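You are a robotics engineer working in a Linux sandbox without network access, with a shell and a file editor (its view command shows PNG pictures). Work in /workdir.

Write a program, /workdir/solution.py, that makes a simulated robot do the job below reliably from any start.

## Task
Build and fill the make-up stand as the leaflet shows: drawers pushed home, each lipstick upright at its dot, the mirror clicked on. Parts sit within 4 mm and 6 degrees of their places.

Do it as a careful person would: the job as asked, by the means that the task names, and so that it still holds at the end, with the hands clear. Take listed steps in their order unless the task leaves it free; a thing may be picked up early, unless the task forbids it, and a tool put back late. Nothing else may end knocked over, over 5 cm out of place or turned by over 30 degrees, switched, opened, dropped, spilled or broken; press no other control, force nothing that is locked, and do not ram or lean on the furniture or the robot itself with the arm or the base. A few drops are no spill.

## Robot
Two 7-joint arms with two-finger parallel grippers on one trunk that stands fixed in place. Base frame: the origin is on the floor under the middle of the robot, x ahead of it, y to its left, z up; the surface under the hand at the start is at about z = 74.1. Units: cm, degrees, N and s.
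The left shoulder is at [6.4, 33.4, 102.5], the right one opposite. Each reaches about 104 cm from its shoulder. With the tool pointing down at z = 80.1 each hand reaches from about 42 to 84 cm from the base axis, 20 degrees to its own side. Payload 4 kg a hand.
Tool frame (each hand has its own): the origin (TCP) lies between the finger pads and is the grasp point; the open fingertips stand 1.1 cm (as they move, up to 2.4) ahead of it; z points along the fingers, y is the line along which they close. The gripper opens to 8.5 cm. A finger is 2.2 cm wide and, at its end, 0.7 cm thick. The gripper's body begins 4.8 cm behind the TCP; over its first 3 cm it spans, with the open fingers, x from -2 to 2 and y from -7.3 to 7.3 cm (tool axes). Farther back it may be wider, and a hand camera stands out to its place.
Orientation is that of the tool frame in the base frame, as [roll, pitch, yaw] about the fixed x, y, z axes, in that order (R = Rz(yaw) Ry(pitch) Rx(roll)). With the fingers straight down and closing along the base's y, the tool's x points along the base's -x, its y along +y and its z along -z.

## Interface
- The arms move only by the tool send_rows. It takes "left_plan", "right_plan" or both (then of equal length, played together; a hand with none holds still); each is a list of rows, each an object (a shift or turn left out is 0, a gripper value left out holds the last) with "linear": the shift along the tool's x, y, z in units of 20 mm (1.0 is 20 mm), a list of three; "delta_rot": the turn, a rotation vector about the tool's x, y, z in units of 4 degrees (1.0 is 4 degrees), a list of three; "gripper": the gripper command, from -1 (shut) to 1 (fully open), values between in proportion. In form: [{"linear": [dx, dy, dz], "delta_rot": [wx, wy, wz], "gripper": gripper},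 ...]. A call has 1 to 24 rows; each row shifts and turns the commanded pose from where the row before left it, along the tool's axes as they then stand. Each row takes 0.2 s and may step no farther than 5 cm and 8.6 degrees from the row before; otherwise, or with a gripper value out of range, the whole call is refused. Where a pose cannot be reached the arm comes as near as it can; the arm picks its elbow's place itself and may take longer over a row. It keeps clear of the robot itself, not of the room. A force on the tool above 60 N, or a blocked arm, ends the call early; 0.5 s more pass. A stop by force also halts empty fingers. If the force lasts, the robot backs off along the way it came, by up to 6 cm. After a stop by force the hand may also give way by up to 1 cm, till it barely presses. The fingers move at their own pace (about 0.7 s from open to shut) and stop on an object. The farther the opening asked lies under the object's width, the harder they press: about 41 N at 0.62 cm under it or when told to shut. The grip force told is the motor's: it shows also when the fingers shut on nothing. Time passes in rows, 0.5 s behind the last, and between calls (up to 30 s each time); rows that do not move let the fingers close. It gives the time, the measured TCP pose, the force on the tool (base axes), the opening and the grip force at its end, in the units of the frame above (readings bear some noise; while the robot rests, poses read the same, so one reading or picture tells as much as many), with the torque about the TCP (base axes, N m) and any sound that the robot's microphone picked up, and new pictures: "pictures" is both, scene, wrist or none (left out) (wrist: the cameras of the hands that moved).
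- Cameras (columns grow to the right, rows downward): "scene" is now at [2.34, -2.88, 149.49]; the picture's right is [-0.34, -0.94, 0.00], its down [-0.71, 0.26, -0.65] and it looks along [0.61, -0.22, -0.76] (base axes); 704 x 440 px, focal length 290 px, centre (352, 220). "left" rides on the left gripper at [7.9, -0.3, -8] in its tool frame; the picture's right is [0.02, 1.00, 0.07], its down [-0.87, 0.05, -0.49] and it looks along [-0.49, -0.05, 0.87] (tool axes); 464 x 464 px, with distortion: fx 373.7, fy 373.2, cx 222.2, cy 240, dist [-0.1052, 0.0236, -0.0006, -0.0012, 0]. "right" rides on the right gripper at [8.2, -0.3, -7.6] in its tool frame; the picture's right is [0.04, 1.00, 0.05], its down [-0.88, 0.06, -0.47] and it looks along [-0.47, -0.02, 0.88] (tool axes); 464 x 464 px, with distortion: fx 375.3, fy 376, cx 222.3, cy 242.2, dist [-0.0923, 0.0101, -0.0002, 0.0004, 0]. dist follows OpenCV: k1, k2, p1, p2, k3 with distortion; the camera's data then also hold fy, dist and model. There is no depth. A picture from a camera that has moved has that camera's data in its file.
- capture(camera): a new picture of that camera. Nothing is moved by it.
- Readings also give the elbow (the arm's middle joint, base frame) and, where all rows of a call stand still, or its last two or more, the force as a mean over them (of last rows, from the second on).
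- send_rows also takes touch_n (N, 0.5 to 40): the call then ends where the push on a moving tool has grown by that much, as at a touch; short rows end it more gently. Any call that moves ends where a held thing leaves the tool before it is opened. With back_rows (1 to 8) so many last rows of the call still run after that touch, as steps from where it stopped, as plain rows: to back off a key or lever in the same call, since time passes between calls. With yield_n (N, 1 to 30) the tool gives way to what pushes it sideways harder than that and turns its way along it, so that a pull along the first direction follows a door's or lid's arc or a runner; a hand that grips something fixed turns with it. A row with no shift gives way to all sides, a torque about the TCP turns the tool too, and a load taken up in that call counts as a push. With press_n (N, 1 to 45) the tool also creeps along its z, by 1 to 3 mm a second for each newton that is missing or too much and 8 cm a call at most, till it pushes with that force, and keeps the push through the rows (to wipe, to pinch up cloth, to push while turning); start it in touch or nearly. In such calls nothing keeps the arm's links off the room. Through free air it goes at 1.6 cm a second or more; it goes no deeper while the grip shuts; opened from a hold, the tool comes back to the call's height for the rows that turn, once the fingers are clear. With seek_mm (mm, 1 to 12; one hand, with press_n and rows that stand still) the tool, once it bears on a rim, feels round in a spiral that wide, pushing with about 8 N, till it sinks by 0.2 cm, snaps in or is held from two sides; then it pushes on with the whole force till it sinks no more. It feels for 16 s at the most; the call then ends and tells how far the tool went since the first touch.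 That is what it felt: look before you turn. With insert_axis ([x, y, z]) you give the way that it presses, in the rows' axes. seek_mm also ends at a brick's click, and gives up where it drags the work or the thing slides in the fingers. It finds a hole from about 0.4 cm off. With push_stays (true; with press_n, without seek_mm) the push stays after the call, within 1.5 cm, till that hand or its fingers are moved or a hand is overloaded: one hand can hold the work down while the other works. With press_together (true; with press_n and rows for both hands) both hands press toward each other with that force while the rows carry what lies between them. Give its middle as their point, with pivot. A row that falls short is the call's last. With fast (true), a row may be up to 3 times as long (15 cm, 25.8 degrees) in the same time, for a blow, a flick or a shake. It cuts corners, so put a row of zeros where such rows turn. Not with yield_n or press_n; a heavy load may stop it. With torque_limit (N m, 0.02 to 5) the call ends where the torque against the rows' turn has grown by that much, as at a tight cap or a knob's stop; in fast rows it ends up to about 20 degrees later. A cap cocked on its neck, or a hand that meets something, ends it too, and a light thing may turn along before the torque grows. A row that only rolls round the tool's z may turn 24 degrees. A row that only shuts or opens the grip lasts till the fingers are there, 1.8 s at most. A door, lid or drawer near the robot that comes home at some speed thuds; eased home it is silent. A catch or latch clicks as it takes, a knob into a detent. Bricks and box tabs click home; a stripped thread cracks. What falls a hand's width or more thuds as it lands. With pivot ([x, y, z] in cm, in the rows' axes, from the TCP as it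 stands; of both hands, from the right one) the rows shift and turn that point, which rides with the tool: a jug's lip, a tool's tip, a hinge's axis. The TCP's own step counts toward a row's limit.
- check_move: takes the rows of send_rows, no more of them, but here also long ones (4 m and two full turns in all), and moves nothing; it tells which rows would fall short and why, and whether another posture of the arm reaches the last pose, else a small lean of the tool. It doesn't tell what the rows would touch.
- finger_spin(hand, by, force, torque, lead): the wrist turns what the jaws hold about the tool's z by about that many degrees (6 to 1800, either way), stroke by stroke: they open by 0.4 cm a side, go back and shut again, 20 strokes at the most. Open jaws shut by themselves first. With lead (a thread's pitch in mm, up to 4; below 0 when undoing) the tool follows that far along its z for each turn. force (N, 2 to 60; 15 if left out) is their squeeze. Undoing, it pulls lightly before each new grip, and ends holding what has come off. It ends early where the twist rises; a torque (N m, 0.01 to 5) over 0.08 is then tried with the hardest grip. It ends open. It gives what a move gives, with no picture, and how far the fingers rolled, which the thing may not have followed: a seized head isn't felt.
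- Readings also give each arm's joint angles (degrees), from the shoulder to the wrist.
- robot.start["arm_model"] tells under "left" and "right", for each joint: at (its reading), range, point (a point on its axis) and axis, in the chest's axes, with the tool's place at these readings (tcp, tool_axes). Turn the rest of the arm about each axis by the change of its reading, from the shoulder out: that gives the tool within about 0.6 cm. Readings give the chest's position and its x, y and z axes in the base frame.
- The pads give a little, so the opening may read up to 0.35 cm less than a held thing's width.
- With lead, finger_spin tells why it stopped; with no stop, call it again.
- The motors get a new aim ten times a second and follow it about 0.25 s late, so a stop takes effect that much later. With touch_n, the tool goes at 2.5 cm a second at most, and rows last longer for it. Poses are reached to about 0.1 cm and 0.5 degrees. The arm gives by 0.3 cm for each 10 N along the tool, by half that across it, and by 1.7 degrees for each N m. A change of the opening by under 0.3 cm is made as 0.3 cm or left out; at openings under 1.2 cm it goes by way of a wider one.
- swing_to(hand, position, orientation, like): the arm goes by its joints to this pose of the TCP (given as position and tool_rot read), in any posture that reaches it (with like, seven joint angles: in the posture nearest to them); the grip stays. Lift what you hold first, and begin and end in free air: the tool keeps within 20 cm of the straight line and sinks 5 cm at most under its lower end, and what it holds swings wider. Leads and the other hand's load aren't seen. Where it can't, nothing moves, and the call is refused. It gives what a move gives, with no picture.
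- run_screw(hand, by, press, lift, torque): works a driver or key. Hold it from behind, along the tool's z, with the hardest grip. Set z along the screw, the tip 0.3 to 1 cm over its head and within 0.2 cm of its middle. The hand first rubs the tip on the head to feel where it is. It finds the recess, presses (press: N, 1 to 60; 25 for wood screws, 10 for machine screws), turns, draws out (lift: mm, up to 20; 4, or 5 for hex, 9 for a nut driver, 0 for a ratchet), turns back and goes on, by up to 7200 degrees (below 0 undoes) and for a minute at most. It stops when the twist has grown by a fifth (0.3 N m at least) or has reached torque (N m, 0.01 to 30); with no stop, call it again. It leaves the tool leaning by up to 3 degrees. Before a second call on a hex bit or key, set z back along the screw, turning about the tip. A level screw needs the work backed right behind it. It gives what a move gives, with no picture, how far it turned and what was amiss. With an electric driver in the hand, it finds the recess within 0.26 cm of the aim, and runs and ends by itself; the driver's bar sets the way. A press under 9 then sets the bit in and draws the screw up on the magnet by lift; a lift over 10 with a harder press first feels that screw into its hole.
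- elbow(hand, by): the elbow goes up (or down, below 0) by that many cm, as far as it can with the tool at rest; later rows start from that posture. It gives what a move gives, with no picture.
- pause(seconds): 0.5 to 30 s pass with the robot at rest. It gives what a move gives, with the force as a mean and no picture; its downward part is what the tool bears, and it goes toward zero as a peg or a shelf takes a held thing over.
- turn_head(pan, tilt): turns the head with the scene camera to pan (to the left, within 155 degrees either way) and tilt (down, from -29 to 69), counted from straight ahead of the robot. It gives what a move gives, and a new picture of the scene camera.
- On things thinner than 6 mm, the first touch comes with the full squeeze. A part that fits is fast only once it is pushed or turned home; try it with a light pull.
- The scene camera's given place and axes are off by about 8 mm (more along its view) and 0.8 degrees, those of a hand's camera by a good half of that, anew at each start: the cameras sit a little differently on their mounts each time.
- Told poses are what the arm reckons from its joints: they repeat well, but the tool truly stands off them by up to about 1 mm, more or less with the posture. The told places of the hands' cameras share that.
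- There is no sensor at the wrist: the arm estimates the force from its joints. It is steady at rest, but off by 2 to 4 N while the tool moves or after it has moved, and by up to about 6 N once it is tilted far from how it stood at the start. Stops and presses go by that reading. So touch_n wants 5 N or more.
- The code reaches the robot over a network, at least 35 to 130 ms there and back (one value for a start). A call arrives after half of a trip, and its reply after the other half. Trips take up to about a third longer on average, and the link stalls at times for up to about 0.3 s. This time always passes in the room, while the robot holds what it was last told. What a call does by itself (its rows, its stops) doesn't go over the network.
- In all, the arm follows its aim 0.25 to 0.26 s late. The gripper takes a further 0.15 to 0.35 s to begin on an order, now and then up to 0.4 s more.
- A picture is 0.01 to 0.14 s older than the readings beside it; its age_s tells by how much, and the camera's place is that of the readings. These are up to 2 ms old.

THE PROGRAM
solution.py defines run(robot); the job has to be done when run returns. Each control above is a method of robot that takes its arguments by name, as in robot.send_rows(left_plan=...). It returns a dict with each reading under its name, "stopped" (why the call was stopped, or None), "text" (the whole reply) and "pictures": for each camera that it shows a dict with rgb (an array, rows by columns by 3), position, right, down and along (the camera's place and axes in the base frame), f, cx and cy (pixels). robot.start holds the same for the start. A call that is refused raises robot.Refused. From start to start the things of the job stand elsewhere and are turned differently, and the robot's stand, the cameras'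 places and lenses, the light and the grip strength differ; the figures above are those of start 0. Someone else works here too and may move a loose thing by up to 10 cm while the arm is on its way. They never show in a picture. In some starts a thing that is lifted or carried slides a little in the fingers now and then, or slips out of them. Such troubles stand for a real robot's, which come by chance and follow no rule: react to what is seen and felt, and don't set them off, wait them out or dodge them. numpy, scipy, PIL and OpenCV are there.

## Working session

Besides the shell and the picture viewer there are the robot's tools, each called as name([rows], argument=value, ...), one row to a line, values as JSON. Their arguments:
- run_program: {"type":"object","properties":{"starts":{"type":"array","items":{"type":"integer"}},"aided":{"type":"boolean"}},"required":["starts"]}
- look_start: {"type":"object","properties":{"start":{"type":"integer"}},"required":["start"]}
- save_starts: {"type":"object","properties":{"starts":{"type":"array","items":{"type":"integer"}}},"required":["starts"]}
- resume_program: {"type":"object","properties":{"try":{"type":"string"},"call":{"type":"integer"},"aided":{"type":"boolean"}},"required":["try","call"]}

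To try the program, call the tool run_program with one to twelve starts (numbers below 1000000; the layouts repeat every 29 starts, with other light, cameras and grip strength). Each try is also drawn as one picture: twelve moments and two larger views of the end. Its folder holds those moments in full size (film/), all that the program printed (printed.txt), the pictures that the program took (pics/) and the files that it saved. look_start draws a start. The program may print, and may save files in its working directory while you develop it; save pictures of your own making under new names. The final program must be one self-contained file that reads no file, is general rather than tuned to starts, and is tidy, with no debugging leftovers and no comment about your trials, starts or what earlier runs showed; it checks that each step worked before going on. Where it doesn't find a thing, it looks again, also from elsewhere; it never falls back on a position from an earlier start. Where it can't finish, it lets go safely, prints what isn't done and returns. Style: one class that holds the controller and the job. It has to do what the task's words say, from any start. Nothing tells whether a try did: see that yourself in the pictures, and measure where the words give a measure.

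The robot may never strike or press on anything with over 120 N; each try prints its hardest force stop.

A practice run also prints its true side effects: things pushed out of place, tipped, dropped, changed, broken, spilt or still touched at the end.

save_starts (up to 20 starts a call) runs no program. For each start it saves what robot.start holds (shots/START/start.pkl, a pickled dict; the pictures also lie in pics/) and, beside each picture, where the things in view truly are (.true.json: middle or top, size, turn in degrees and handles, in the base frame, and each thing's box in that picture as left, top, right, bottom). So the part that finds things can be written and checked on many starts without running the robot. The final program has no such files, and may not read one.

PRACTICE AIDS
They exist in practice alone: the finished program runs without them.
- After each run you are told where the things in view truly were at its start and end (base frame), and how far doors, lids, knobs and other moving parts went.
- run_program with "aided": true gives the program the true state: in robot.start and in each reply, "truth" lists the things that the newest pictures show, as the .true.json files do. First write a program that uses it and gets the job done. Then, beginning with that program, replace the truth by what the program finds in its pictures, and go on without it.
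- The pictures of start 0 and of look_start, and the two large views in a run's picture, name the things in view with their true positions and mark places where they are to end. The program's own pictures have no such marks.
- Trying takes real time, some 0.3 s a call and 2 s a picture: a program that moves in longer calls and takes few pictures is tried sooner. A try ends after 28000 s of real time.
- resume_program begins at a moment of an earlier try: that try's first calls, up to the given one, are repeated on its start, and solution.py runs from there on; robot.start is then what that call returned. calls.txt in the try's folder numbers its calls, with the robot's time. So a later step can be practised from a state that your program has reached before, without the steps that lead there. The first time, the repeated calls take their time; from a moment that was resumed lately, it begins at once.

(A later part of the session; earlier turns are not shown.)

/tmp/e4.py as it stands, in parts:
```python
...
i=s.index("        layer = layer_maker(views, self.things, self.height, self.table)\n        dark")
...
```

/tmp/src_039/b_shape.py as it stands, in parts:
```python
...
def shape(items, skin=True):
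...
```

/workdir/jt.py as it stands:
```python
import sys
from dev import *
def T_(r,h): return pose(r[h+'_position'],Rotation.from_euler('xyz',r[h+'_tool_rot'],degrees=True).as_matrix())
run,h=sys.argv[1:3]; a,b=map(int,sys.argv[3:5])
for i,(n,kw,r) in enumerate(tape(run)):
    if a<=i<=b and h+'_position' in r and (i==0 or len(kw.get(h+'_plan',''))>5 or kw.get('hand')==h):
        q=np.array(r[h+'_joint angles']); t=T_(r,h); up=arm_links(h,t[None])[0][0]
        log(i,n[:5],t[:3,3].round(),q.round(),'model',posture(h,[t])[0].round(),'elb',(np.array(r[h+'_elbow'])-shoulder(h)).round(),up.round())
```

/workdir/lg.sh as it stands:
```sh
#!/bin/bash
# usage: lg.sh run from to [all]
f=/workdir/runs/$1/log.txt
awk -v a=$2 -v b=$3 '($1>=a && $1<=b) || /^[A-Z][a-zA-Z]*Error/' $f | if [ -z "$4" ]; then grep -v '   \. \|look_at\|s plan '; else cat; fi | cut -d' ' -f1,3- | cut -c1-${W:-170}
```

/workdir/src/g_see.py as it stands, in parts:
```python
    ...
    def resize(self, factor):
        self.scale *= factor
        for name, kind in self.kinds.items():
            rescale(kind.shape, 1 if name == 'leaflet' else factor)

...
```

run_program(starts=[60,68,51,30,33,34,38,50])

```text
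start 60: the program ran to its end; ended at 1862 s after 1196 calls; force stops 0; side effects: none; picture: runs/039_start60/film.png
truly, at the start (base frame, cm): make-up stand base middle [65.0, 18.8, 74.8], turned -78.0 degrees; upright panel middle [58.9, 63.0, 78.1], turned 136.0 degrees; upright panel middle [63.3, 59.7, 78.1], turned 135.0 degrees; upright panel middle [65.5, 58.9, 78.1], turned 136.0 degrees; white back panel middle [57.8, 65.2, 77.7], turned -135.0 degrees; pink drawer middle [45.2, 29.3, 76.8], turned -168.0 degrees; pink drawer middle [66.6, 42.1, 76.8], turned 101.0 degrees; top deck middle [85.3, -8.7, 75.9], turned -178.0 degrees; ruby lipstick middle [61.4, -8.6, 77.7], turned -128.0 degrees; rose lipstick middle [57.6, -25.6, 77.7], turned 74.0 degrees; coral lipstick middle [70.4, -21.4, 77.7], turned 24.0 degrees; plum lipstick middle [66.2, 3.2, 77.7], turned -41.0 degrees; cocoa lipstick middle [63.2, -15.8, 77.7], turned -98.0 degrees; onyx lipstick middle [65.4, -7.2, 77.7], turned -97.0 degrees; black powder brush middle [48.5, -0.1, 81.1], turned 77.0 degrees; teal shadow brush middle [49.3, -4.4, 80.3], turned -79.0 degrees
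truly, at the end (base frame, cm): make-up stand base middle [62.4, 18.7, 74.8], turned -91.0 degrees; upright panel middle [62.8, 30.3, 78.3], turned 88.0 degrees; upright panel middle [62.5, 18.7, 78.3], turned 89.0 degrees; upright panel middle [62.3, 7.1, 78.3], turned 89.0 degrees; pink drawer middle [61.6, 13.0, 78.2], turned -91.0 degrees; pink drawer middle [61.9, 24.5, 78.2], turned -91.0 degrees; top deck middle [63.0, 18.7, 83.0], turned -91.0 degrees; ruby lipstick middle [62.9, 27.5, 86.0], turned -143.0 degrees; rose lipstick middle [62.7, 23.9, 86.0], turned -168.0 degrees; coral lipstick middle [62.7, 20.5, 86.0], turned 24.0 degrees; plum lipstick middle [62.7, 16.9, 86.0], turned 4.0 degrees; cocoa lipstick middle [62.6, 13.4, 86.0], turned -129.0 degrees; onyx lipstick middle [62.6, 9.8, 86.0], turned -83.0 degrees; black powder brush middle [67.9, 28.4, 88.6], turned 105.0 degrees; teal shadow brush middle [67.8, 24.1, 87.8], turned -110.0 degrees; teal shadow brush middle [67.6, 13.1, 87.8], turned 56.0 degrees
Mishap: the mirror is nowhere to be seen.
Mishap: the mirror is nowhere to be seen.
Mishap: the mirror is nowhere to be seen.
Mishap: the fingers met something on their way to the upright.
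Mishap: the fingers met something on their way to the deck.
The stand is built and filled.
calls 1196 real 1837

start 68: the program ran to its end; ended at 1117 s after 695 calls; force stops 0; side effects: none; picture: runs/039_start68/film.png
truly, at the start (base frame, cm): make-up stand base middle [56.7, -22.3, 75.5], turned -174.0 degrees; upright panel middle [69.9, 20.1, 78.8], turned 79.0 degrees; upright panel middle [69.9, 15.9, 78.8], turned 77.0 degrees; upright panel middle [68.4, 10.7, 78.8], turned 79.0 degrees; white back panel middle [70.7, 23.9, 78.0], turned 169.0 degrees; pink drawer middle [50.5, -0.4, 77.5], turned -47.0 degrees; pink drawer middle [68.9, -4.3, 77.5], turned -85.0 degrees; top deck middle [77.1, -53.7, 76.6], turned 96.0 degrees; ruby lipstick middle [58.5, -54.7, 78.3], turned -99.0 degrees; rose lipstick middle [61.1, -37.3, 78.3], turned 75.0 degrees; coral lipstick middle [71.7, -34.2, 78.3], turned 169.0 degrees; plum lipstick middle [39.1, -67.9, 78.3], turned -66.0 degrees; cocoa lipstick middle [45.9, -63.7, 78.3], turned -172.0 degrees; onyx lipstick middle [59.5, -45.2, 78.3], turned -160.0 degrees; black powder brush middle [47.7, -36.5, 81.7], turned 42.0 degrees; teal shadow brush middle [42.4, -48.3, 80.9], turned -76.0 degrees
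truly, at the end (base frame, cm): make-up stand base middle [56.7, -22.3, 75.5], turned -173.0 degrees; upright panel middle [68.0, -21.2, 79.0], turned 7.0 degrees; upright panel middle [56.7, -22.5, 79.0], turned 7.0 degrees; upright panel middle [45.5, -23.8, 79.0], turned 7.0 degrees; pink drawer middle [51.0, -22.3, 78.8], turned -173.0 degrees; pink drawer middle [62.2, -21.0, 78.8], turned -173.0 degrees; top deck middle [56.8, -22.8, 83.6], turned -173.0 degrees; ruby lipstick middle [65.3, -21.5, 86.5], turned -76.0 degrees; rose lipstick middle [61.9, -21.9, 86.5], turned 98.0 degrees; coral lipstick middle [58.4, -22.3, 86.5], turned 145.0 degrees; plum lipstick middle [55.1, -22.8, 86.5], turned 1.0 degrees; cocoa lipstick middle [51.5, -23.2, 86.5], turned -119.0 degrees; onyx lipstick middle [48.2, -23.6, 86.5], turned -123.0 degrees; black powder brush middle [66.8, -26.3, 89.1], turned -10.0 degrees; teal shadow brush middle [62.6, -26.8, 88.3], turned -24.0 degrees; teal shadow brush middle [52.0, -28.0, 88.3], turned -161.0 degrees
The stand is built and filled.
calls 695 real 1184

start 51: the program ran to its end; ended at 678 s after 489 calls; force stops 0; side effects: none; picture: runs/039_start51/film.png
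truly, at the start (base frame, cm): make-up stand base middle [57.9, -9.9, 74.2], turned -30.0 degrees; upright panel middle [66.7, 33.9, 77.5], turned 81.0 degrees; upright panel middle [66.5, 27.9, 77.5], turned 82.0 degrees; upright panel middle [65.9, 24.0, 77.5], turned 82.0 degrees; white back panel middle [66.6, 36.0, 77.1], turned 172.0 degrees; pink drawer middle [58.8, 8.3, 76.2], turned -88.0 degrees; pink drawer middle [74.0, 7.2, 76.2], turned 170.0 degrees; top deck middle [71.6, -38.0, 75.3], turned 159.0 degrees; ruby lipstick middle [52.2, -41.9, 77.1], turned 173.0 degrees; rose lipstick middle [52.9, -24.6, 77.1], turned -117.0 degrees; coral lipstick middle [54.0, -33.5, 77.1], turned -134.0 degrees; plum lipstick middle [49.9, -50.1, 77.1], turned -165.0 degrees; cocoa lipstick middle [49.9, -27.9, 77.1], turned -44.0 degrees; onyx lipstick middle [70.9, -53.7, 77.1], turned 174.0 degrees; black powder brush middle [42.1, -31.1, 80.5], turned 49.0 degrees; teal shadow brush middle [42.4, -35.5, 79.7], turned -105.0 degrees
truly, at the end (base frame, cm): make-up stand base middle [57.9, -9.9, 74.2], turned -30.0 degrees; upright panel middle [66.7, 33.9, 77.5], turned 81.0 degrees; upright panel middle [66.5, 27.9, 77.5], turned 82.0 degrees; upright panel middle [65.9, 24.0, 77.5], turned 82.0 degrees; white back panel middle [66.6, 36.0, 77.1], turned 172.0 degrees; pink drawer middle [58.8, 8.3, 76.2], turned -88.0 degrees; pink drawer middle [74.0, 7.2, 76.2], turned 170.0 degrees; top deck middle [71.6, -38.0, 75.3], turned 159.0 degrees; ruby lipstick middle [52.2, -41.9, 77.1], turned 173.0 degrees; rose lipstick middle [52.9, -24.6, 77.1], turned -117.0 degrees; coral lipstick middle [54.0, -33.5, 77.1], turned -134.0 degrees; plum lipstick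 middle [49.9, -50.1, 77.1], turned -165.0 degrees; cocoa lipstick middle [49.9, -27.9, 77.1], turned -44.0 degrees; onyx lipstick middle [70.9, -53.7, 77.1], turned 174.0 degrees; black powder brush middle [42.1, -31.1, 80.5], turned 49.0 degrees; teal shadow brush middle [42.4, -35.5, 79.7], turned -105.0 degrees
Mishap: the ruby lipstick is nowhere to be seen.
Mishap: the ruby lipstick is nowhere to be seen.
Mishap: the ruby lipstick is nowhere to be seen.
Mishap: the ruby lipstick is nowhere to be seen.
Not done: the whole stand.
calls 489 real 714

start 30: the program ran to its end; ended at 1314 s after 837 calls; force stops 0; side effects: none; picture: runs/039_start30/film.png
truly, at the start (base frame, cm): make-up stand base middle [69.8, -5.7, 74.9], turned -92.0 degrees; upright panel middle [64.9, 32.9, 78.2], turned 95.0 degrees; upright panel middle [65.2, 29.0, 78.2], turned 95.0 degrees; upright panel middle [65.6, 25.0, 78.2], turned 95.0 degrees; white back panel middle [64.5, 36.8, 77.8], turned -175.0 degrees; pink drawer middle [52.1, 0.7, 76.9], turned -50.0 degrees; pink drawer middle [71.2, 16.4, 76.9], turned -94.0 degrees; top deck middle [83.6, -39.2, 76.0], turned -69.0 degrees; ruby lipstick middle [54.0, -24.8, 77.8], turned -98.0 degrees; rose lipstick middle [62.4, -23.1, 77.8], turned 103.0 degrees; coral lipstick middle [67.6, -47.4, 77.8], turned -131.0 degrees; plum lipstick middle [60.4, -46.2, 77.8], turned -131.0 degrees; cocoa lipstick middle [54.3, -13.8, 77.8], turned -64.0 degrees; onyx lipstick middle [59.5, -32.4, 77.8], turned -111.0 degrees; black powder brush middle [48.7, -26.3, 81.2], turned -79.0 degrees; teal shadow brush middle [49.9, -30.5, 80.4], turned 128.0 degrees
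truly, at the end (base frame, cm): make-up stand base middle [61.2, -5.6, 74.9], turned -90.0 degrees; upright panel middle [61.3, -17.2, 78.4], turned 91.0 degrees; upright panel middle [61.3, 6.0, 78.4], turned 90.0 degrees; upright panel middle [61.3, -5.6, 78.4], turned 90.0 degrees; pink drawer middle [60.6, 0.2, 78.3], turned -90.0 degrees; pink drawer middle [60.5, -11.5, 78.3], turned -90.0 degrees; top deck middle [61.7, -5.6, 83.1], turned -90.0 degrees; ruby lipstick middle [61.4, 3.2, 86.1], turned -39.0 degrees; rose lipstick middle [61.3, -0.3, 86.1], turned 133.0 degrees; coral lipstick middle [61.4, -3.9, 86.1], turned -100.0 degrees; plum lipstick middle [61.3, -7.4, 86.1], turned -71.0 degrees; cocoa lipstick middle [61.5, -10.9, 86.1], turned -49.0 degrees; onyx lipstick middle [61.4, -14.4, 86.1], turned -96.0 degrees; black powder brush middle [66.4, -15.4, 88.7], turned 116.0 degrees; teal shadow brush middle [66.4, -0.2, 87.9], turned 68.0 degrees; teal shadow brush middle [66.4, -11.1, 87.9], turned 58.0 degrees
Mishap: the drawer is not home.
Mishap: the shadow brush is not where it was.
The stand is built and filled.
calls 837 real 1378

start 33: the program ran to its end; ended at 1420 s after 880 calls; force stops 0; side effects: none; picture: runs/039_start33/film.png
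truly, at the start (base frame, cm): make-up stand base middle [73.0, -6.4, 73.9], turned 172.0 degrees; upright panel middle [63.2, 40.1, 77.2], turned 101.0 degrees; upright panel middle [63.9, 36.2, 77.2], turned 101.0 degrees; upright panel middle [64.7, 32.4, 77.2], turned 101.0 degrees; white back panel middle [62.4, 43.9, 76.9], turned -169.0 degrees; pink drawer middle [48.3, 10.4, 75.9], turned -168.0 degrees; pink drawer middle [62.1, 17.3, 75.9], turned 167.0 degrees; top deck middle [75.7, -40.4, 75.1], turned -55.0 degrees; ruby lipstick middle [62.0, -17.3, 76.8], turned -80.0 degrees; rose lipstick middle [58.5, -27.6, 76.8], turned -75.0 degrees; coral lipstick middle [44.0, -37.4, 76.8], turned -60.0 degrees; plum lipstick middle [77.4, -19.0, 76.8], turned -104.0 degrees; cocoa lipstick middle [59.1, -41.4, 76.8], turned -115.0 degrees; onyx lipstick middle [51.4, -32.1, 76.8], turned -53.0 degrees; black powder brush middle [48.8, -8.0, 80.2], turned 79.0 degrees; teal shadow brush middle [47.7, -12.2, 79.4], turned -125.0 degrees
truly, at the end (base frame, cm): make-up stand base middle [54.9, 13.5, 73.9], turned 42.0 degrees; upright panel middle [54.9, 13.6, 77.5], turned 42.0 degrees; upright panel middle [46.3, 5.9, 77.5], turned 42.0 degrees; white back panel middle [50.7, 18.4, 77.0], turned -138.0 degrees; top deck middle [54.7, 13.8, 82.1], turned 42.0 degrees; ruby lipstick middle [48.4, 7.8, 85.1], turned -53.0 degrees; rose lipstick middle [50.9, 10.1, 85.1], turned 27.0 degrees; coral lipstick middle [53.6, 12.5, 85.1], turned 26.0 degrees; plum lipstick middle [56.2, 14.9, 85.1], turned -61.0 degrees; cocoa lipstick middle [58.8, 17.1, 85.1], turned -58.0 degrees; onyx lipstick middle [61.4, 19.5, 85.1], turned 65.0 degrees; black powder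 brush middle [44.3, 10.9, 87.7], turned 137.0 degrees; teal shadow brush middle [55.7, 21.0, 86.9], turned -23.0 degrees; teal shadow brush middle [47.4, 13.7, 86.9], turned 108.0 degrees; black powder brush middle [58.9, 23.8, 87.7], turned -70.0 degrees; gold mirror stem middle [51.6, 17.4, 85.2], turned -138.0 degrees
Mishap: there is no table under the drawer.
The stand is built and filled.
calls 880 real 1569

start 34: the program ran to its end; ended at 1510 s after 957 calls; force stops 0; side effects: none; picture: runs/039_start34/film.png
truly, at the start (base frame, cm): make-up stand base middle [64.5, 7.7, 74.6], turned -163.0 degrees; upright panel middle [59.2, 48.0, 77.9], turned 64.0 degrees; upright panel middle [58.4, 44.0, 77.9], turned 64.0 degrees; upright panel middle [56.7, 40.6, 77.9], turned 64.0 degrees; white back panel middle [61.8, 51.0, 77.5], turned -26.0 degrees; pink drawer middle [50.2, 23.8, 76.6], turned -41.0 degrees; pink drawer middle [70.0, 32.8, 76.6], turned -52.0 degrees; top deck middle [93.9, -7.4, 75.7], turned -88.0 degrees; ruby lipstick middle [80.3, -30.5, 77.4], turned -38.0 degrees; rose lipstick middle [64.8, -2.4, 77.4], turned 43.0 degrees; coral lipstick middle [77.9, -24.2, 77.4], turned 69.0 degrees; plum lipstick middle [68.8, -12.1, 77.4], turned 77.0 degrees; cocoa lipstick middle [59.5, -11.4, 77.4], turned 161.0 degrees; onyx lipstick middle [66.7, -22.1, 77.4], turned 56.0 degrees; black powder brush middle [55.0, -19.7, 80.8], turned 14.0 degrees; teal shadow brush middle [61.7, -37.9, 80.0], turned -161.0 degrees
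truly, at the end (base frame, cm): make-up stand base middle [58.9, 7.7, 74.6], turned -135.0 degrees; upright panel middle [67.0, 15.6, 78.1], turned 45.0 degrees; upright panel middle [58.9, 7.6, 78.1], turned 46.0 degrees; upright panel middle [50.9, -0.5, 78.1], turned 46.0 degrees; white back panel middle [63.3, 3.1, 77.6], turned -135.0 degrees; pink drawer middle [62.4, 12.2, 78.0], turned -135.0 degrees; pink drawer middle [54.3, 4.1, 78.0], turned -135.0 degrees; top deck middle [59.2, 7.3, 82.7], turned -135.0 degrees; ruby lipstick middle [65.2, 13.7, 85.6], turned -23.0 degrees; rose lipstick middle [62.8, 11.3, 85.6], turned 57.0 degrees; coral lipstick middle [60.3, 8.7, 85.6], turned 98.0 degrees; plum lipstick middle [57.7, 6.3, 85.6], turned 92.0 degrees; cocoa lipstick middle [55.4, 3.8, 85.6], turned 145.0 degrees; onyx lipstick middle [52.8, 1.4, 85.6], turned 86.0 degrees; black powder brush middle [55.6, -2.8, 88.3], turned 164.0 degrees; teal shadow brush middle [58.6, 0.2, 87.5], turned -132.0 degrees
Mishap: stopped in row 5 (left hand): the held thing left the tool.
Mishap: stopped in row 5 (right hand): the arm was blocked.
Mishap: stopped in row 6 (right hand): the arm was blocked.
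Mishap: the right arm did not follow its way.
Mishap: the base has left its place.
Mishap: the base has left its place.
The stand is built and filled.
calls 957 real 1580

start 38: the program ran to its end; ended at 1498 s after 857 calls; force stops 0; side effects: none; picture: runs/039_start38/film.png
truly, at the start (base frame, cm): make-up stand base middle [84.8, -11.9, 74.5], turned 20.0 degrees; upright panel middle [69.6, 34.9, 77.8], turned 69.0 degrees; upright panel middle [68.2, 31.2, 77.8], turned 70.0 degrees; upright panel middle [66.9, 27.5, 77.8], turned 70.0 degrees; white back panel middle [70.9, 38.5, 77.4], turned -20.0 degrees; pink drawer middle [60.0, 9.8, 76.5], turned 4.0 degrees; pink drawer middle [80.9, 16.7, 76.5], turned 50.0 degrees; top deck middle [93.1, -39.7, 75.6], turned 2.0 degrees; ruby lipstick middle [55.7, -43.3, 77.3], turned -101.0 degrees; rose lipstick middle [66.2, -52.2, 77.3], turned -69.0 degrees; coral lipstick middle [60.1, -39.0, 77.3], turned 48.0 degrees; plum lipstick middle [75.0, -25.6, 77.3], turned -117.0 degrees; cocoa lipstick middle [76.0, -31.6, 77.3], turned -97.0 degrees; onyx lipstick middle [64.5, -22.2, 77.3], turned -107.0 degrees; black powder brush middle [57.3, -10.2, 80.7], turned 69.0 degrees; teal shadow brush middle [57.8, -14.6, 79.9], turned 142.0 degrees
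truly, at the end (base frame, cm): make-up stand base middle [60.9, 9.2, 74.5], turned -70.0 degrees; upright panel middle [57.0, 20.1, 78.0], turned -70.0 degrees; upright panel middle [61.1, 9.3, 78.0], turned -69.0 degrees; upright panel middle [65.1, -1.5, 78.0], turned -69.0 degrees; white back panel middle [66.9, 11.5, 77.5], turned -70.0 degrees; pink drawer middle [62.3, 3.6, 77.8], turned -69.0 degrees; pink drawer middle [58.2, 14.4, 77.8], turned -70.0 degrees; top deck middle [61.4, 9.4, 82.6], turned -70.0 degrees; ruby lipstick middle [58.1, 17.5, 85.6], turned -34.0 degrees; rose lipstick middle [59.3, 14.2, 85.6], turned -4.0 degrees; coral lipstick middle [60.6, 11.0, 85.6], turned 69.0 degrees; plum lipstick middle [61.7, 7.6, 85.6], turned -98.0 degrees; cocoa lipstick middle [63.0, 4.4, 85.6], turned -48.0 degrees; onyx lipstick middle [64.2, 1.0, 85.6], turned -147.0 degrees; black powder brush middle [69.2, 1.9, 88.2], turned -166.0 degrees; teal shadow brush middle [63.9, 16.1, 87.4], turned 118.0 degrees
Mishap: the left arm did not follow its way.
The stand is built and filled.
calls 857 real 1559

start 50: the program ran to its end; ended at 1252 s after 771 calls; force stops 0; side effects: none; picture: runs/039_start50/film.png
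truly, at the start (base frame, cm): make-up stand base middle [68.8, 8.9, 75.5], turned 15.0 degrees; upright panel middle [61.4, 47.0, 78.8], turned 93.0 degrees; upright panel middle [60.4, 41.5, 78.8], turned 93.0 degrees; upright panel middle [62.7, 39.3, 78.8], turned 93.0 degrees; white back panel middle [61.3, 50.9, 78.4], turned -177.0 degrees; pink drawer middle [50.3, 26.8, 77.5], turned 4.0 degrees; pink drawer middle [70.5, 25.2, 77.5], turned -78.0 degrees; top deck middle [95.2, -8.3, 76.6], turned 98.0 degrees; ruby lipstick middle [73.1, -16.4, 78.3], turned 141.0 degrees; rose lipstick middle [81.2, -24.2, 78.3], turned -144.0 degrees; coral lipstick middle [85.0, -27.5, 78.3], turned 164.0 degrees; plum lipstick middle [82.2, -38.5, 78.3], turned 6.0 degrees; cocoa lipstick middle [68.1, -15.6, 78.3], turned -55.0 degrees; onyx lipstick middle [64.5, -11.9, 78.3], turned -85.0 degrees; black powder brush middle [60.1, -15.9, 81.7], turned -160.0 degrees; teal shadow brush middle [60.5, -20.2, 80.9], turned -64.0 degrees
truly, at the end (base frame, cm): make-up stand base middle [56.9, 6.3, 75.5], turned -60.0 degrees; upright panel middle [51.3, 16.3, 79.0], turned -60.0 degrees; upright panel middle [64.3, -6.6, 76.0], turned 120.0 degrees; pink drawer middle [53.5, 11.0, 78.8], turned -60.0 degrees; pink drawer middle [59.1, 1.0, 78.8], turned -60.0 degrees; top deck middle [57.3, 6.5, 83.6], turned -60.0 degrees; ruby lipstick middle [52.8, 13.9, 86.6], turned -174.0 degrees; rose lipstick middle [54.5, 10.9, 86.6], turned -70.0 degrees; coral lipstick middle [56.1, 7.8, 86.6], turned 119.0 degrees; plum lipstick middle [57.9, 4.8, 86.6], turned -9.0 degrees; cocoa lipstick middle [59.7, 1.7, 86.6], turned -86.0 degrees; onyx lipstick middle [61.5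, -1.3, 86.5], turned -55.0 degrees; black powder brush middle [56.6, 17.2, 89.2], turned 111.0 degrees; teal shadow brush middle [58.7, 13.5, 88.4], turned 56.0 degrees; teal shadow brush middle [64.1, 4.1, 88.4], turned -19.0 degrees; black powder brush middle [66.2, 0.3, 89.2], turned 173.0 degrees
Mishap: stopped in row 6 (right hand): the arm was blocked.
Mishap: the right arm did not follow its way.
The stand is built and filled.
calls 771 real 1418
```

```bash
cd /workdir && ./lg.sh 039_start50 50 215 | grep -v "look_at\|POINT\| plan \|likeliest" | cut -c1-190 | head -60
```

```text
52 calibrated 25.64 74.75 [-0.01 0.09 0.13 0.45 -0.11 0.3] [-0.26 0.09 -0.28 0.43 -0.63 -0.39] 0.83 0.88
59 CHOSEN upright left [0 0 5.2] 0 1.18 3.20 left [0 0 5.2] 0 0.58 3.20 meet None cost 1.76
63 measure upright 0.81 [0.06 0.02 0.01 0.04 0.17 0.15]
77 measure upright 0.69 [0.01 -0.04 -0.01 0.14 -0.05 0.08] base 0.87 [0.01 0.06 -0.02 -0.03 0.02 -0.07] [0.04 0.01 -0.02 -0.03 0.07 0.01]
81 short upright -0.01
83 measure upright 0.71 [-0.01 0.03 -0.03 0.1 0.08 -0.08] base 0.79 [0.01 0.02 0.02 0.01 0.01 0.07] [0.03 0.02 -0.03 -0.04 0.09 0]
87 measure upright 0.71 [-0.03 -0.01 0.05 0.28 0.3 0.2] base 0.85 [-0.03 0 0 0.01 0.05 0.01] [0.03 0.01 -0.04 -0.04 0.09 -0.01]
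87 PLACED upright [-0.05 0.01 -0.05 0.43 0.05 0.07]
87 jobs [14, 14, 10, 24, 10, 26, 10, 26, 42, 30, 28, 28, 30, 42, 16, 16, 17, 17, 8, 14]
87 stand 588 stay 309.28 best 116.94 85.74 [68.8 8.95 74.75 0 0 15.4] [56.8 5.95 74.75 0 0 -59.6]
87 DRAG left 10 17 17
95 measure upright 0.76 [0.02 0.02 -0.02 -0.12 -0.14 0.05]
106 measure upright 0.65 [0.01 0.08 0.17 0.55 0.03 0.28] base 0.86 [-0.03 0.32 -0.01 0.04 0 1.31] [0.01 -0.08 -0.06 0.02 0.06 -0.09]
108 CHOSEN upright left [0 0 5.2] 0 11.87 1.10 left [0 0 5.2] 0 0.80 3.20 meet None cost 12.67
113 measure upright 0.83 [-0.19 -0.26 0.01 0.06 0.12 1.41]
125 ELBOW left [7 55 -44 73 38 67 94] [28 47 0 73 0 60 120]
128 measure upright 0.70 [0.03 -0.02 -0.01 0.44 -0.28 -0.12] base 0.78 [0.01 -0.06 -0.02 -0.04 0.05 -0.13] [0.02 -0.03 -0.06 0.01 0.07 -0.09]
132 short upright 0.04
134 measure upright 0.71 [0.01 0.03 -0.05 0.16 -0.12 0.07] base 0.75 [0 0.01 -0.01 0.03 0.02 0] [0.03 -0.05 -0.04 0.01 0.08 -0.07]
138 measure upright 0.74 [-0.07 -0.03 0.15 -0.19 0.16 0.12] base 0.79 [-0.02 -0.02 0.02 -0.03 -0.01 0.02] [0.01 -0.05 -0.04 -0.01 0.07 -0.09]
138 PLACED upright [-0.01 0.01 0 0.14 0 0.48]
138 CHOSEN upright left [0 0 5.2] 10 2.42 3.20 left [0 0 5.2] 10 0.32 3.20 meet None cost 2.74
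143 measure upright 0.81 [0.04 -0.3 0 0.08 0.19 0.93]
160 measure upright 0.72 [0 -0.11 0.02 -0.2 0.08 -0.05] base 0.85 [0.02 -0.01 0.01 0.03 -0.01 -0.03] [0.05 -0.01 -0.08 0 0.03 -0.03]
165 short upright 0.01
167 measure upright 0.70 [0.01 0.03 -0.04 0.29 -0.12 0.02] base 0.82 [0.03 0.04 -0.01 0.01 -0.03 -0.08] [0.07 0 -0.05 0.03 0.08 -0.01]
171 measure upright 0.79 [0.04 -0.03 0.09 -0.14 -0.1 0.12] base 0.80 [-0.03 -0.03 -0.01 0.02 -0.07 0.11] [0.07 -0.01 -0.05 0.01 0.04 -0.08]
171 PLACED upright [0.04 0.01 -0.02 0.04 -0.08 0.1]
171 CHOSEN back panel left [-5 0 5.5] 0 2.64 3.00 left [-5 0 5.5] 0 2.20 3.00 meet None cost 4.84
176 measure back panel 0.83 [-0.03 0.01 0 0.08 -0.08 -0.01]
190 measure back panel 0.93 [-0.05 0 -0.06 0.05 0.03 0] base 0.67 [-0.07 -0.05 -0.03 -0.05 -0.01 -0.08] [0.05 0.05 -0.07 -0.1 0.12 0.04]
194 short back panel 0.24
198 measure back panel 0.93 [0.15 0 0.12 -0.01 -1.3 0] base 0.61 [0.03 0.01 0.02 -0.06 -0.01 -0.01] [0.06 -0.01 -0.02 -0.08 0.07 0.01]
202 measure back panel 0.91 [-0.08 -0.11 -0.32 -1.25 1.92 0.22] base 0.62 [0 0.05 0.02 -0.02 0 0.06] [0.03 0 0 -0.13 0.05 -0.01]
202 PLACED back panel [0.02 -0.1 0.02 -1.23 0.06 0.14]
202 CHOSEN deck right [0 5.2 3.1] -40 6.18 4.70 left [-7 -0.3 2.7] -30 17.66 6.50 meet [45.54 1.33 90.28 -0.3 33.4 -143.6] cost 50.37
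210 measure deck 0.70 [0 -0.01 0 -0.01 0.01 -0.01]
```

View /workdir/runs/039_start50/film.png

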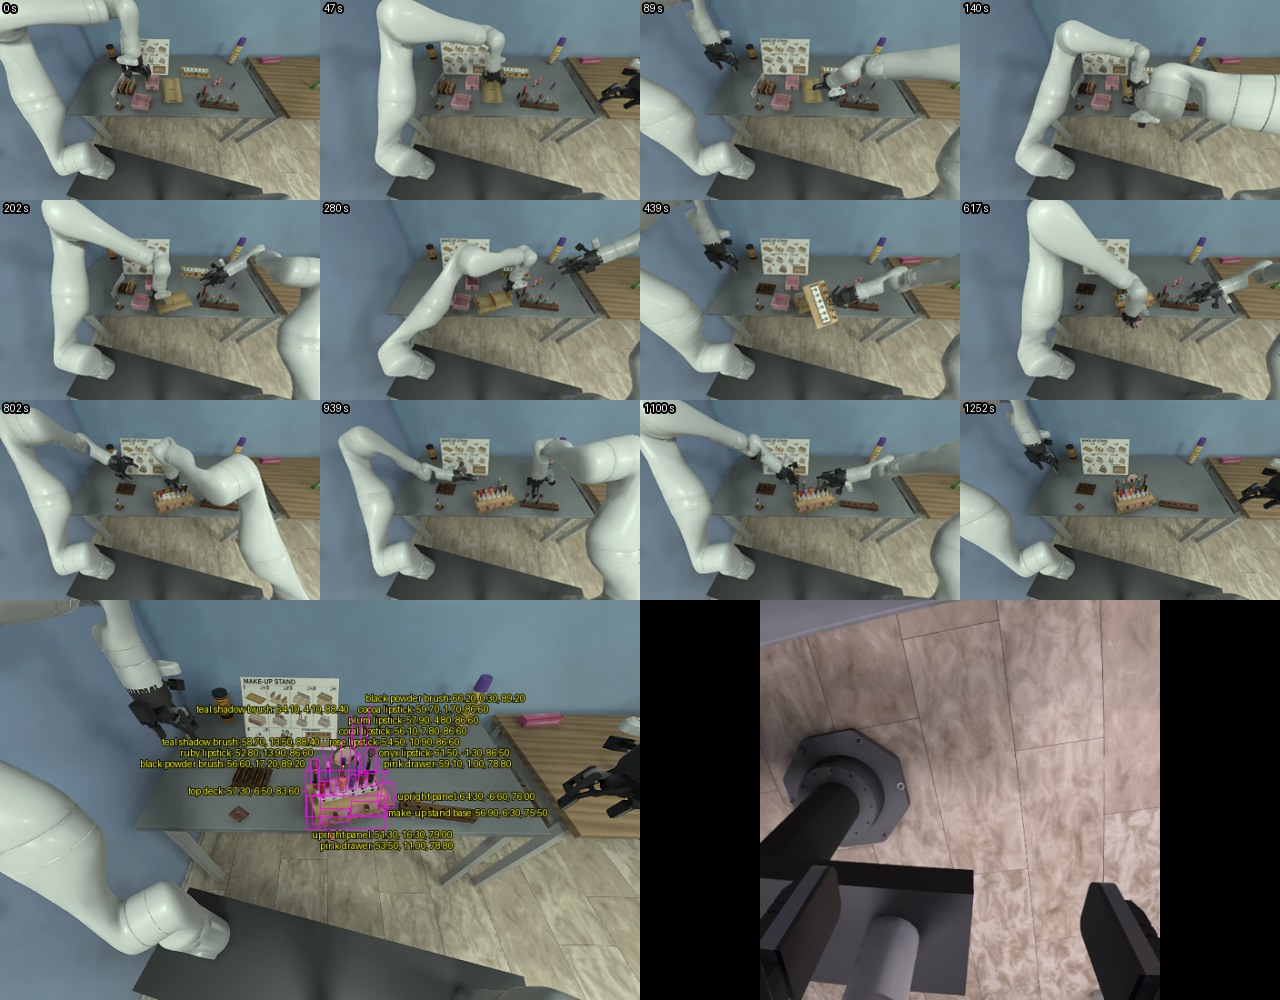

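```bash
cd /workdir; W=210 ./lg.sh 039_start50 202 300 all | grep -v "look_at\|POINT\| plan \|likeliest\|still" | head -90; ls runs/039_start50/fit_0[12]*
```

```text
202 measure back panel 0.91 [-0.08 -0.11 -0.32 -1.25 1.92 0.22] base 0.62 [0 0.05 0.02 -0.02 0 0.06] [0.03 0 0 -0.13 0.05 -0.01]
202 PLACED back panel [0.02 -0.1 0.02 -1.23 0.06 0.14]
202 CHOSEN deck right [0 5.2 3.1] -40 6.18 4.70 left [-7 -0.3 2.7] -30 17.66 6.50 meet [45.54 1.33 90.28 -0.3 33.4 -143.6] cost 50.37
203    . r 2 [43.68 3.9 88.71] err [-0.04 0.04 0.06] 0.27 F [0 -1.9 2.1] open 4.72  
205    . l 9 [59.31 26.12 108.58] err [0.14 0.08 -0.05] 0.21 F [-0.9 0.8 -1.1] open 3.00  
206    . l 9 [44.11 50.99 107.98] err [0.11 0.08 -0.02] 0.22 F [0.9 1.7 1] open 3.00  
208    . r 11 [65.3 -10.63 91.05] err [0.06 0.02 0.1] 0.16 F [-0.3 -1.2 2.9] open 4.72  
209    . r 10 [85.26 -9.73 84.26] err [0.03 -0.03 0.05] 0.10 F [0.2 -0.9 1.7] open 4.72  
210 measure deck 0.70 [0 -0.01 0 -0.01 0.01 -0.01]
211    . r 6 [87.14 -9.45 82.07] err [0.01 0.01 0.02] 0.21 F [-0.9 -1.4 1.5] open 4.72  
212    . r 4 [89.86 -9.13 78.88] err [0.06 -0.03 0.06] 0.21 F [-0.1 -0.8 1.7] open 4.72 {'touch_n': 9} 
213    . r 2 [89.84 -9.12 78.84] err [0.04 -0.02 0.02] 0.17 F [0.6 -0.4 1.9] open 2.30  
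214    . r 5 [89.34 -9.21 80.05] err [-0.46 -0.11 -1.77] 1.49 F [0.2 -1.4 -3.2] open 2.30  
216    . r 13 [83.84 -10.79 81.45] err [4.68 0.16 -29.27] 30.65 F [-0.4 -1.2 -6.2] open 2.30  stopped in row 6 (right hand): the arm was blocked
216 MISHAP stopped in row 6 (right hand): the arm was blocked work>advance>carry_out>fetch>travel>cross>play
218    . r 11 [76.31 -25.23 104.99] err [0.05 0.13 5.01] 3.91 F [-0.2 -2.1 -3.4] open 2.30  
218 ASTRAY right 5.01 3.91 [2 40 -13 53 14 64 119] [44 -44 108 180 0 0]
218 MISHAP the right arm did not follow its way take_stock>park_both>park>travel>cross
220    . r 10 [60.62 -38.61 107.22] err [-0.01 0.02 0.15] 0.36 F [0 -0.1 -4.8] open 2.30  
221    . r 10 [43.98 -43.96 108.2] err [-0.02 0.04 0.2] 0.49 F [-0.5 -1.1 -5.5] open 2.30  
222    . l 14 [65.88 8.15 112.67] err [-0.12 0.15 -0.08] 0.32 F [-1.1 0.5 1.1] open 8.46  
224    . l 5 [66.01 27.87 112.75] err [0.01 -0.13 0] 0.38 F [-0.2 0 0.1] open 8.46  
226    . l 4 [66.08 43.96 112.77] err [0.08 -0.04 0.02] 0.41 F [0.2 1.9 -1.8] open 8.46  
228    . l 4 [51.05 43.9 112.77] err [0.05 -0.1 0.02] 0.35 F [-0.9 1.1 -0.4] open 8.46  
230    . l 4 [50.98 28.25 112.72] err [-0.02 0.25 -0.03] 0.35 F [-0.8 0.3 -1.2] open 8.46  
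232    . l 5 [50.86 8.03 112.72] err [-0.14 0.03 -0.03] 0.48 F [0.6 -0.7 0.1] open 8.46  
235    . l 7 [44.95 -0.21 112.39] err [-0.1 0.11 -0.03] 0.42 F [1.7 1.7 1.4] open 8.46  
236    . l 7 [43.82 -1.75 99.13] err [-0.14 0.12 -0.08] 0.21 F [0.7 0.2 0.1] open 8.46  
239    . l 9 [49.57 8.24 98.53] err [-0.06 0.09 -0.05] 0.23 F [0.9 1.5 -1.4] open 8.46  
240    . l 9 [58.77 16.62 102.02] err [-0.03 0.13 0] 0.21 F [-1.5 1.3 0.5] open 8.46  
244    . l 10 [50.88 13.6 99.17] err [-0.06 0.11 -0.02] 0.44 F [1.1 3.1 0.2] open 8.46  
245    . l 10 [45.67 12.31 98.8] err [-0.05 0.18 -0.02] 0.55 F [-0.6 0.4 0.6] open 8.46  
246    . l 10 [42.4 10.2 100.14] err [-0.06 0.16 -0.08] 0.31 F [-1.8 -0.6 -2.6] open 8.46  
247    . l 10 [40.02 7.29 97.87] err [-0.1 0.19 -0.07] 0.49 F [-0.2 1.6 1.5] open 8.46  
248 measure base 0.73 [0.05 -0.01 -0.12 -0.26 -0.1 0.03] [0.02 -0.01 0.08 0.05 -0.01 0.06] [0.02 -0.01 0.08 0.05 -0.01 0.06] [-0.02 0 -0.01 0.05 0 0.1]
250    . l 9 [46.04 -3.84 94.66] err [-0.13 0.11 -0.09] 0.27 F [-1.1 1.2 0.7] open 8.46  
251    . l 9 [57.04 -19.5 93.66] err [-0.15 0.14 -0.07] 0.05 F [-1.2 0.3 0.8] open 8.46  
252    . l 9 [69 -28.54 94.58] err [-0.2 0.1 -0.07] 0.34 F [-0.9 1 0.5] open 8.46  
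255    . l 11 [67.8 -22.37 92.23] err [-0.21 0.09 -0.07] 0.39 F [0.5 0.2 0.9] open 8.46  
255 ELBOW left [23 63 -28 44 -7 45 -18] [32 60 0 45 -39 49 -5]
257    . l 10 [78.01 -19.13 90.29] err [-0.19 0.05 -0.13] 0.21 F [-0.1 -1.1 1.7] open 8.46  
258 measure plum lipstick 0.79 [-0.07 0.03 0.03 -0.04 -0.07 0] [-0.04 -0.03 -0.01 0.05 -0.05 0]
260    . l 9 [78.56 -1.53 107.6] err [-0.09 -0.1 -0.02] 0.42 F [-0.5 1.7 0.1] open 8.46  
261    . l 9 [66.96 31.15 107.04] err [-0.09 -0.04 -0.02] 0.13 F [-0.9 1.4 0.7] open 8.46  
262    . l 9 [44.02 50.92 108.04] err [0.02 0.01 0.04] 0.22 F [0 3 -1.1] open 8.46  
264    . r 9 [47.52 -11.74 106.65] err [-0.03 0.04 0.01] 0.74 F [0.6 -1.2 -7.7] open 2.30  
265    . r 8 [47.18 -4.86 93.65] err [-0.07 -0.07 -0.04] 0.61 F [1.7 -0.9 -7.5] open 2.30  
268    . l 12 [49.65 13.46 112.08] err [-0.11 -0.03 -0.02] 0.24 F [-0.5 1.2 -1.2] open 8.46  
269 measure deck 0.70 [-0.02 0.02 -0.01 5.05 -0.04 0.1] [0.01 0.08 -0.01 -0.04 -0.11 0.01]
270    . l 2 [49.66 13.48 112.08] err [-0.1 -0.01 -0.02] 0.24 F [-0.5 1 -1.1] open 5.50  
272    . l 10 [47.45 8.56 110.03] err [-0.12 0.02 -0.06] 0.21 F [0.6 -0.2 0] open 5.50  
273    . l 10 [47.76 4.54 104.25] err [-0.13 0.02 -0.04] 0.33 F [-0.7 1.6 -0.9] open 5.50  
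274 measure deck 0.79 [-0.04 0.19 -0.02 0.2 -0.12 0.09]
275    . l 6 [48.19 4.3 101.43] err [-0.08 -0.03 -0.07] 0.45 F [-1.1 0.2 -0.2] open 5.50  
276    . l 4 [48.58 4.13 97.3] err [-0.05 -0.04 -0.02] 0.45 F [-2.1 -0.1 -0.5] open 5.50 {'touch_n': 9} 
277    . l 2 [48.56 4.14 97.3] err [-0.07 -0.03 -0.02] 0.31 F [0.4 0.2 1] open 4.10  
278    . r 2 [47.17 -4.88 93.65] err [-0.08 -0.09 -0.04] 0.45 F [1 -1.8 -2.8] open 3.47  
279    . r 7 [47.51 -10.33 98.17] err [-0.06 -0.14 0.03] 0.26 F [1 0.4 -4.3] open 3.47  
281    . r 8 [46.69 -23.77 105.72] err [-0.03 -0.07 0.1] 0.37 F [0.2 -0.9 -1.2] open 3.47  
282    . r 7 [43.99 -43.99 108.16] err [-0.01 0.01 0.16] 0.46 F [0.3 0 0.2] open 3.47  
284    . l 9 [50.01 8.4 96.75] err [-0.04 0.03 0.03] 0.88 F [-0.9 1.9 -1.2] open 4.10  
285    . l 9 [52.89 12.28 87.99] err [-0.09 0.05 0] 0.46 F [-1.5 0.6 -0.3] open 4.10  
288    . r 11 [48.81 -21.58 106.34] err [-0.1 -0.03 0.05] 0.31 F [1.2 -1.8 -1.9] open 3.47  
289    . r 10 [50.43 -12.34 100.17] err [-0.1 -0.03 -0.06] 0.59 F [0.2 -1.6 -1.5] open 3.47  
290    . r 2 [50.44 -12.39 100.16] err [-0.09 -0.08 -0.07] 0.42 F [0.7 -0.6 -1.6] open 8.46  
291 measure deck 0.76 [-0.22 0.05 -0.99 0.39 8.16 0.3] base 0.63 [-0.04 0.04 0.01 -0.01 -0.01 -0.16] [0.03 -0.04 0 -0.05 0.02 -0.02]
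292    . l 8 [52.78 12.7 86.49] err [-0.04 0.07 0.06] 0.32 F [-0.5 2.3 1.4] open 4.10  
293    . l 2 [52.79 12.69 86.44] err [-0.06 0.1 0.05] 0.30 F [-2.5 -0.5 0.8] open 4.10  
294    . l 2 [52.82 12.61 86.45] err [-0.05 0.06 0.07] 0.39 F [-1.7 -0.3 0.6] open 4.10  
295    . l 7 [52.85 12.6 85.74] err [-0.02 0.05 0.49] 0.55 F [-0.1 0.6 12.8] open 4.10 {'touch_n': 14} 
296    . l 2 [53.13 12.81 85.3] err [0.26 0.26 0.05] 3.63 F [-6.8 -1.8 7] open 4.10 {'press_n': 12, 'seek_mm': 4, 'insert_axis': [-0.4971388837264776, -0.00012153538092579905, 0.8676709719221593]} 
296 short deck -0.02
298 measure deck 0.78 [-0.06 0.02 0.1 -0.03 0.22 0.24] base 0.51 [-0.2 -0.07 0.02 0.01 0 -2.81] [0.05 -0.02 0.01 -0.03 -0.02 -0.04]
299    . l 2 [53.12 12.83 85.3] err [-0.01 0.02 0] 0.14 F [-0.2 0.3 -0.1] open 6.55  
300    . l 7 [51.48 16.89 90.55] err [0.36 0.25 -0.25] 0.60 F [1.1 1.6 -0.7] open 6.55  
runs/039_start50/fit_0106_upright.jpg
runs/039_start50/fit_0113_upright.jpg
runs/039_start50/fit_0128_upright.jpg
runs/039_start50/fit_0134_upright.jpg
runs/039_start50/fit_0138_upright.jpg
runs/039_start50/fit_0143_upright.jpg
runs/039_start50/fit_0160_upright.jpg
runs/039_start50/fit_0167_upright.jpg
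runs/039_start50/fit_0171_upright.jpg
runs/039_start50/fit_0176_back.jpg
runs/039_start50/fit_0190_back.jpg
runs/039_start50/fit_0198_back.jpg
runs/039_start50/fit_0202_back.jpg
runs/039_start50/fit_0210_deck.jpg
runs/039_start50/fit_0248_base.jpg
runs/039_start50/fit_0258_plum.jpg
runs/039_start50/fit_0269_deck.jpg
runs/039_start50/fit_0274_deck.jpg
runs/039_start50/fit_0291_deck.jpg
runs/039_start50/fit_0298_deck.jpg
```

```bash
cd /workdir && python - <<'E'
import cv2,glob,numpy as np
fs=[glob.glob(f'/workdir/runs/039_start50/fit_{c:04d}*')[0] for c in (291,298)]+[f for f in sorted(glob.glob('/workdir/runs/039_start50/fit_03*'))][:1]
print(fs)
ims=[cv2.resize(cv2.imread(f),None,fx=.6,fy=.6,interpolation=cv2.INTER_AREA) for f in fs]; w=max(i.shape[1] for i in ims)
cv2.imwrite('/workdir/v/a.jpg',np.vstack([np.pad(i,((0,0),(0,w-i.shape[1]),(0,0))) for i in ims]))
E
python jt.py 039_start50 right 209 221; W=200 ./lg.sh 039_start50 300 330 | grep -v "look_at\|POINT\| plan "
```

```text
['/workdir/runs/039_start50/fit_0291_deck.jpg', '/workdir/runs/039_start50/fit_0298_deck.jpg', '/workdir/runs/039_start50/fit_0302_deck.jpg']
0 0s 209 send_ [85 -10 84] [16 59 -7 62 34 22 144] model [19 59 0 62 20 21 152] elb [35 9 22] [34 12 22]
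0 0s 211 send_ [87 -9 82] [15 64 -8 56 34 24 145] model [19 63 0 57 19 22 154] elb [36 9 19] [36 12 19]
0 0s 216 send_ [84 -11 81] [12 65 -16 50 29 41 155] model [18 63 0 50 9 39 165] elb [37 8 18] [36 12 19]
0 0s 218 send_ [76 -25 105] [2 40 -13 53 14 64 119] model [8 40 0 53 4 64 124] elb [27 1 32] [27 4 32]
0 0s 220 send_ [61 -39 107] [-5 25 0 71 2 73 67] model [-5 25 0 71 2 73 67] elb [18 -2 38] [17 -1 38]
0 0s 221 send_ [44 -44 108] [-6 11 13 87 -2 82 19] model [-16 12 0 87 0 82 16] elb [8 -1 41] [8 -2 41]
302 measure deck 0.81 [-0.2 -0.02 0 -0.15 0.31 -0.01] base 0.51 [-0.19 0 0 0.02 -0.06 -0.16] [0.05 0 0.04 -0.01 0.01 0.04]
302 PLACED deck [0.15 -0.03 0.04 -0.3 0.47 -0.33]
311 measure deck 0.79 [0.03 0 0.04 0.05 -0.05 0.01] [-0.04 -0.05 -0.02 0.03 0.04 -0.05]
311 DOTS ['ruby', 'rose', 'cora', 'plum', 'coco', 'onyx'] [2.35 0.91 1.05 1.16 1.15 2.07] [8.37 4.86 6.87 6.21 5.35 8.16]
311 CHOSEN drawer left [2.4 -5.8 4] 0 2.34 2.80 left [2.4 -5.8 4] 0 8.56 2.80 meet None cost 10.90
316 measure drawer 0.89 [0 0 0 -0.05 0.02 0.01]
```

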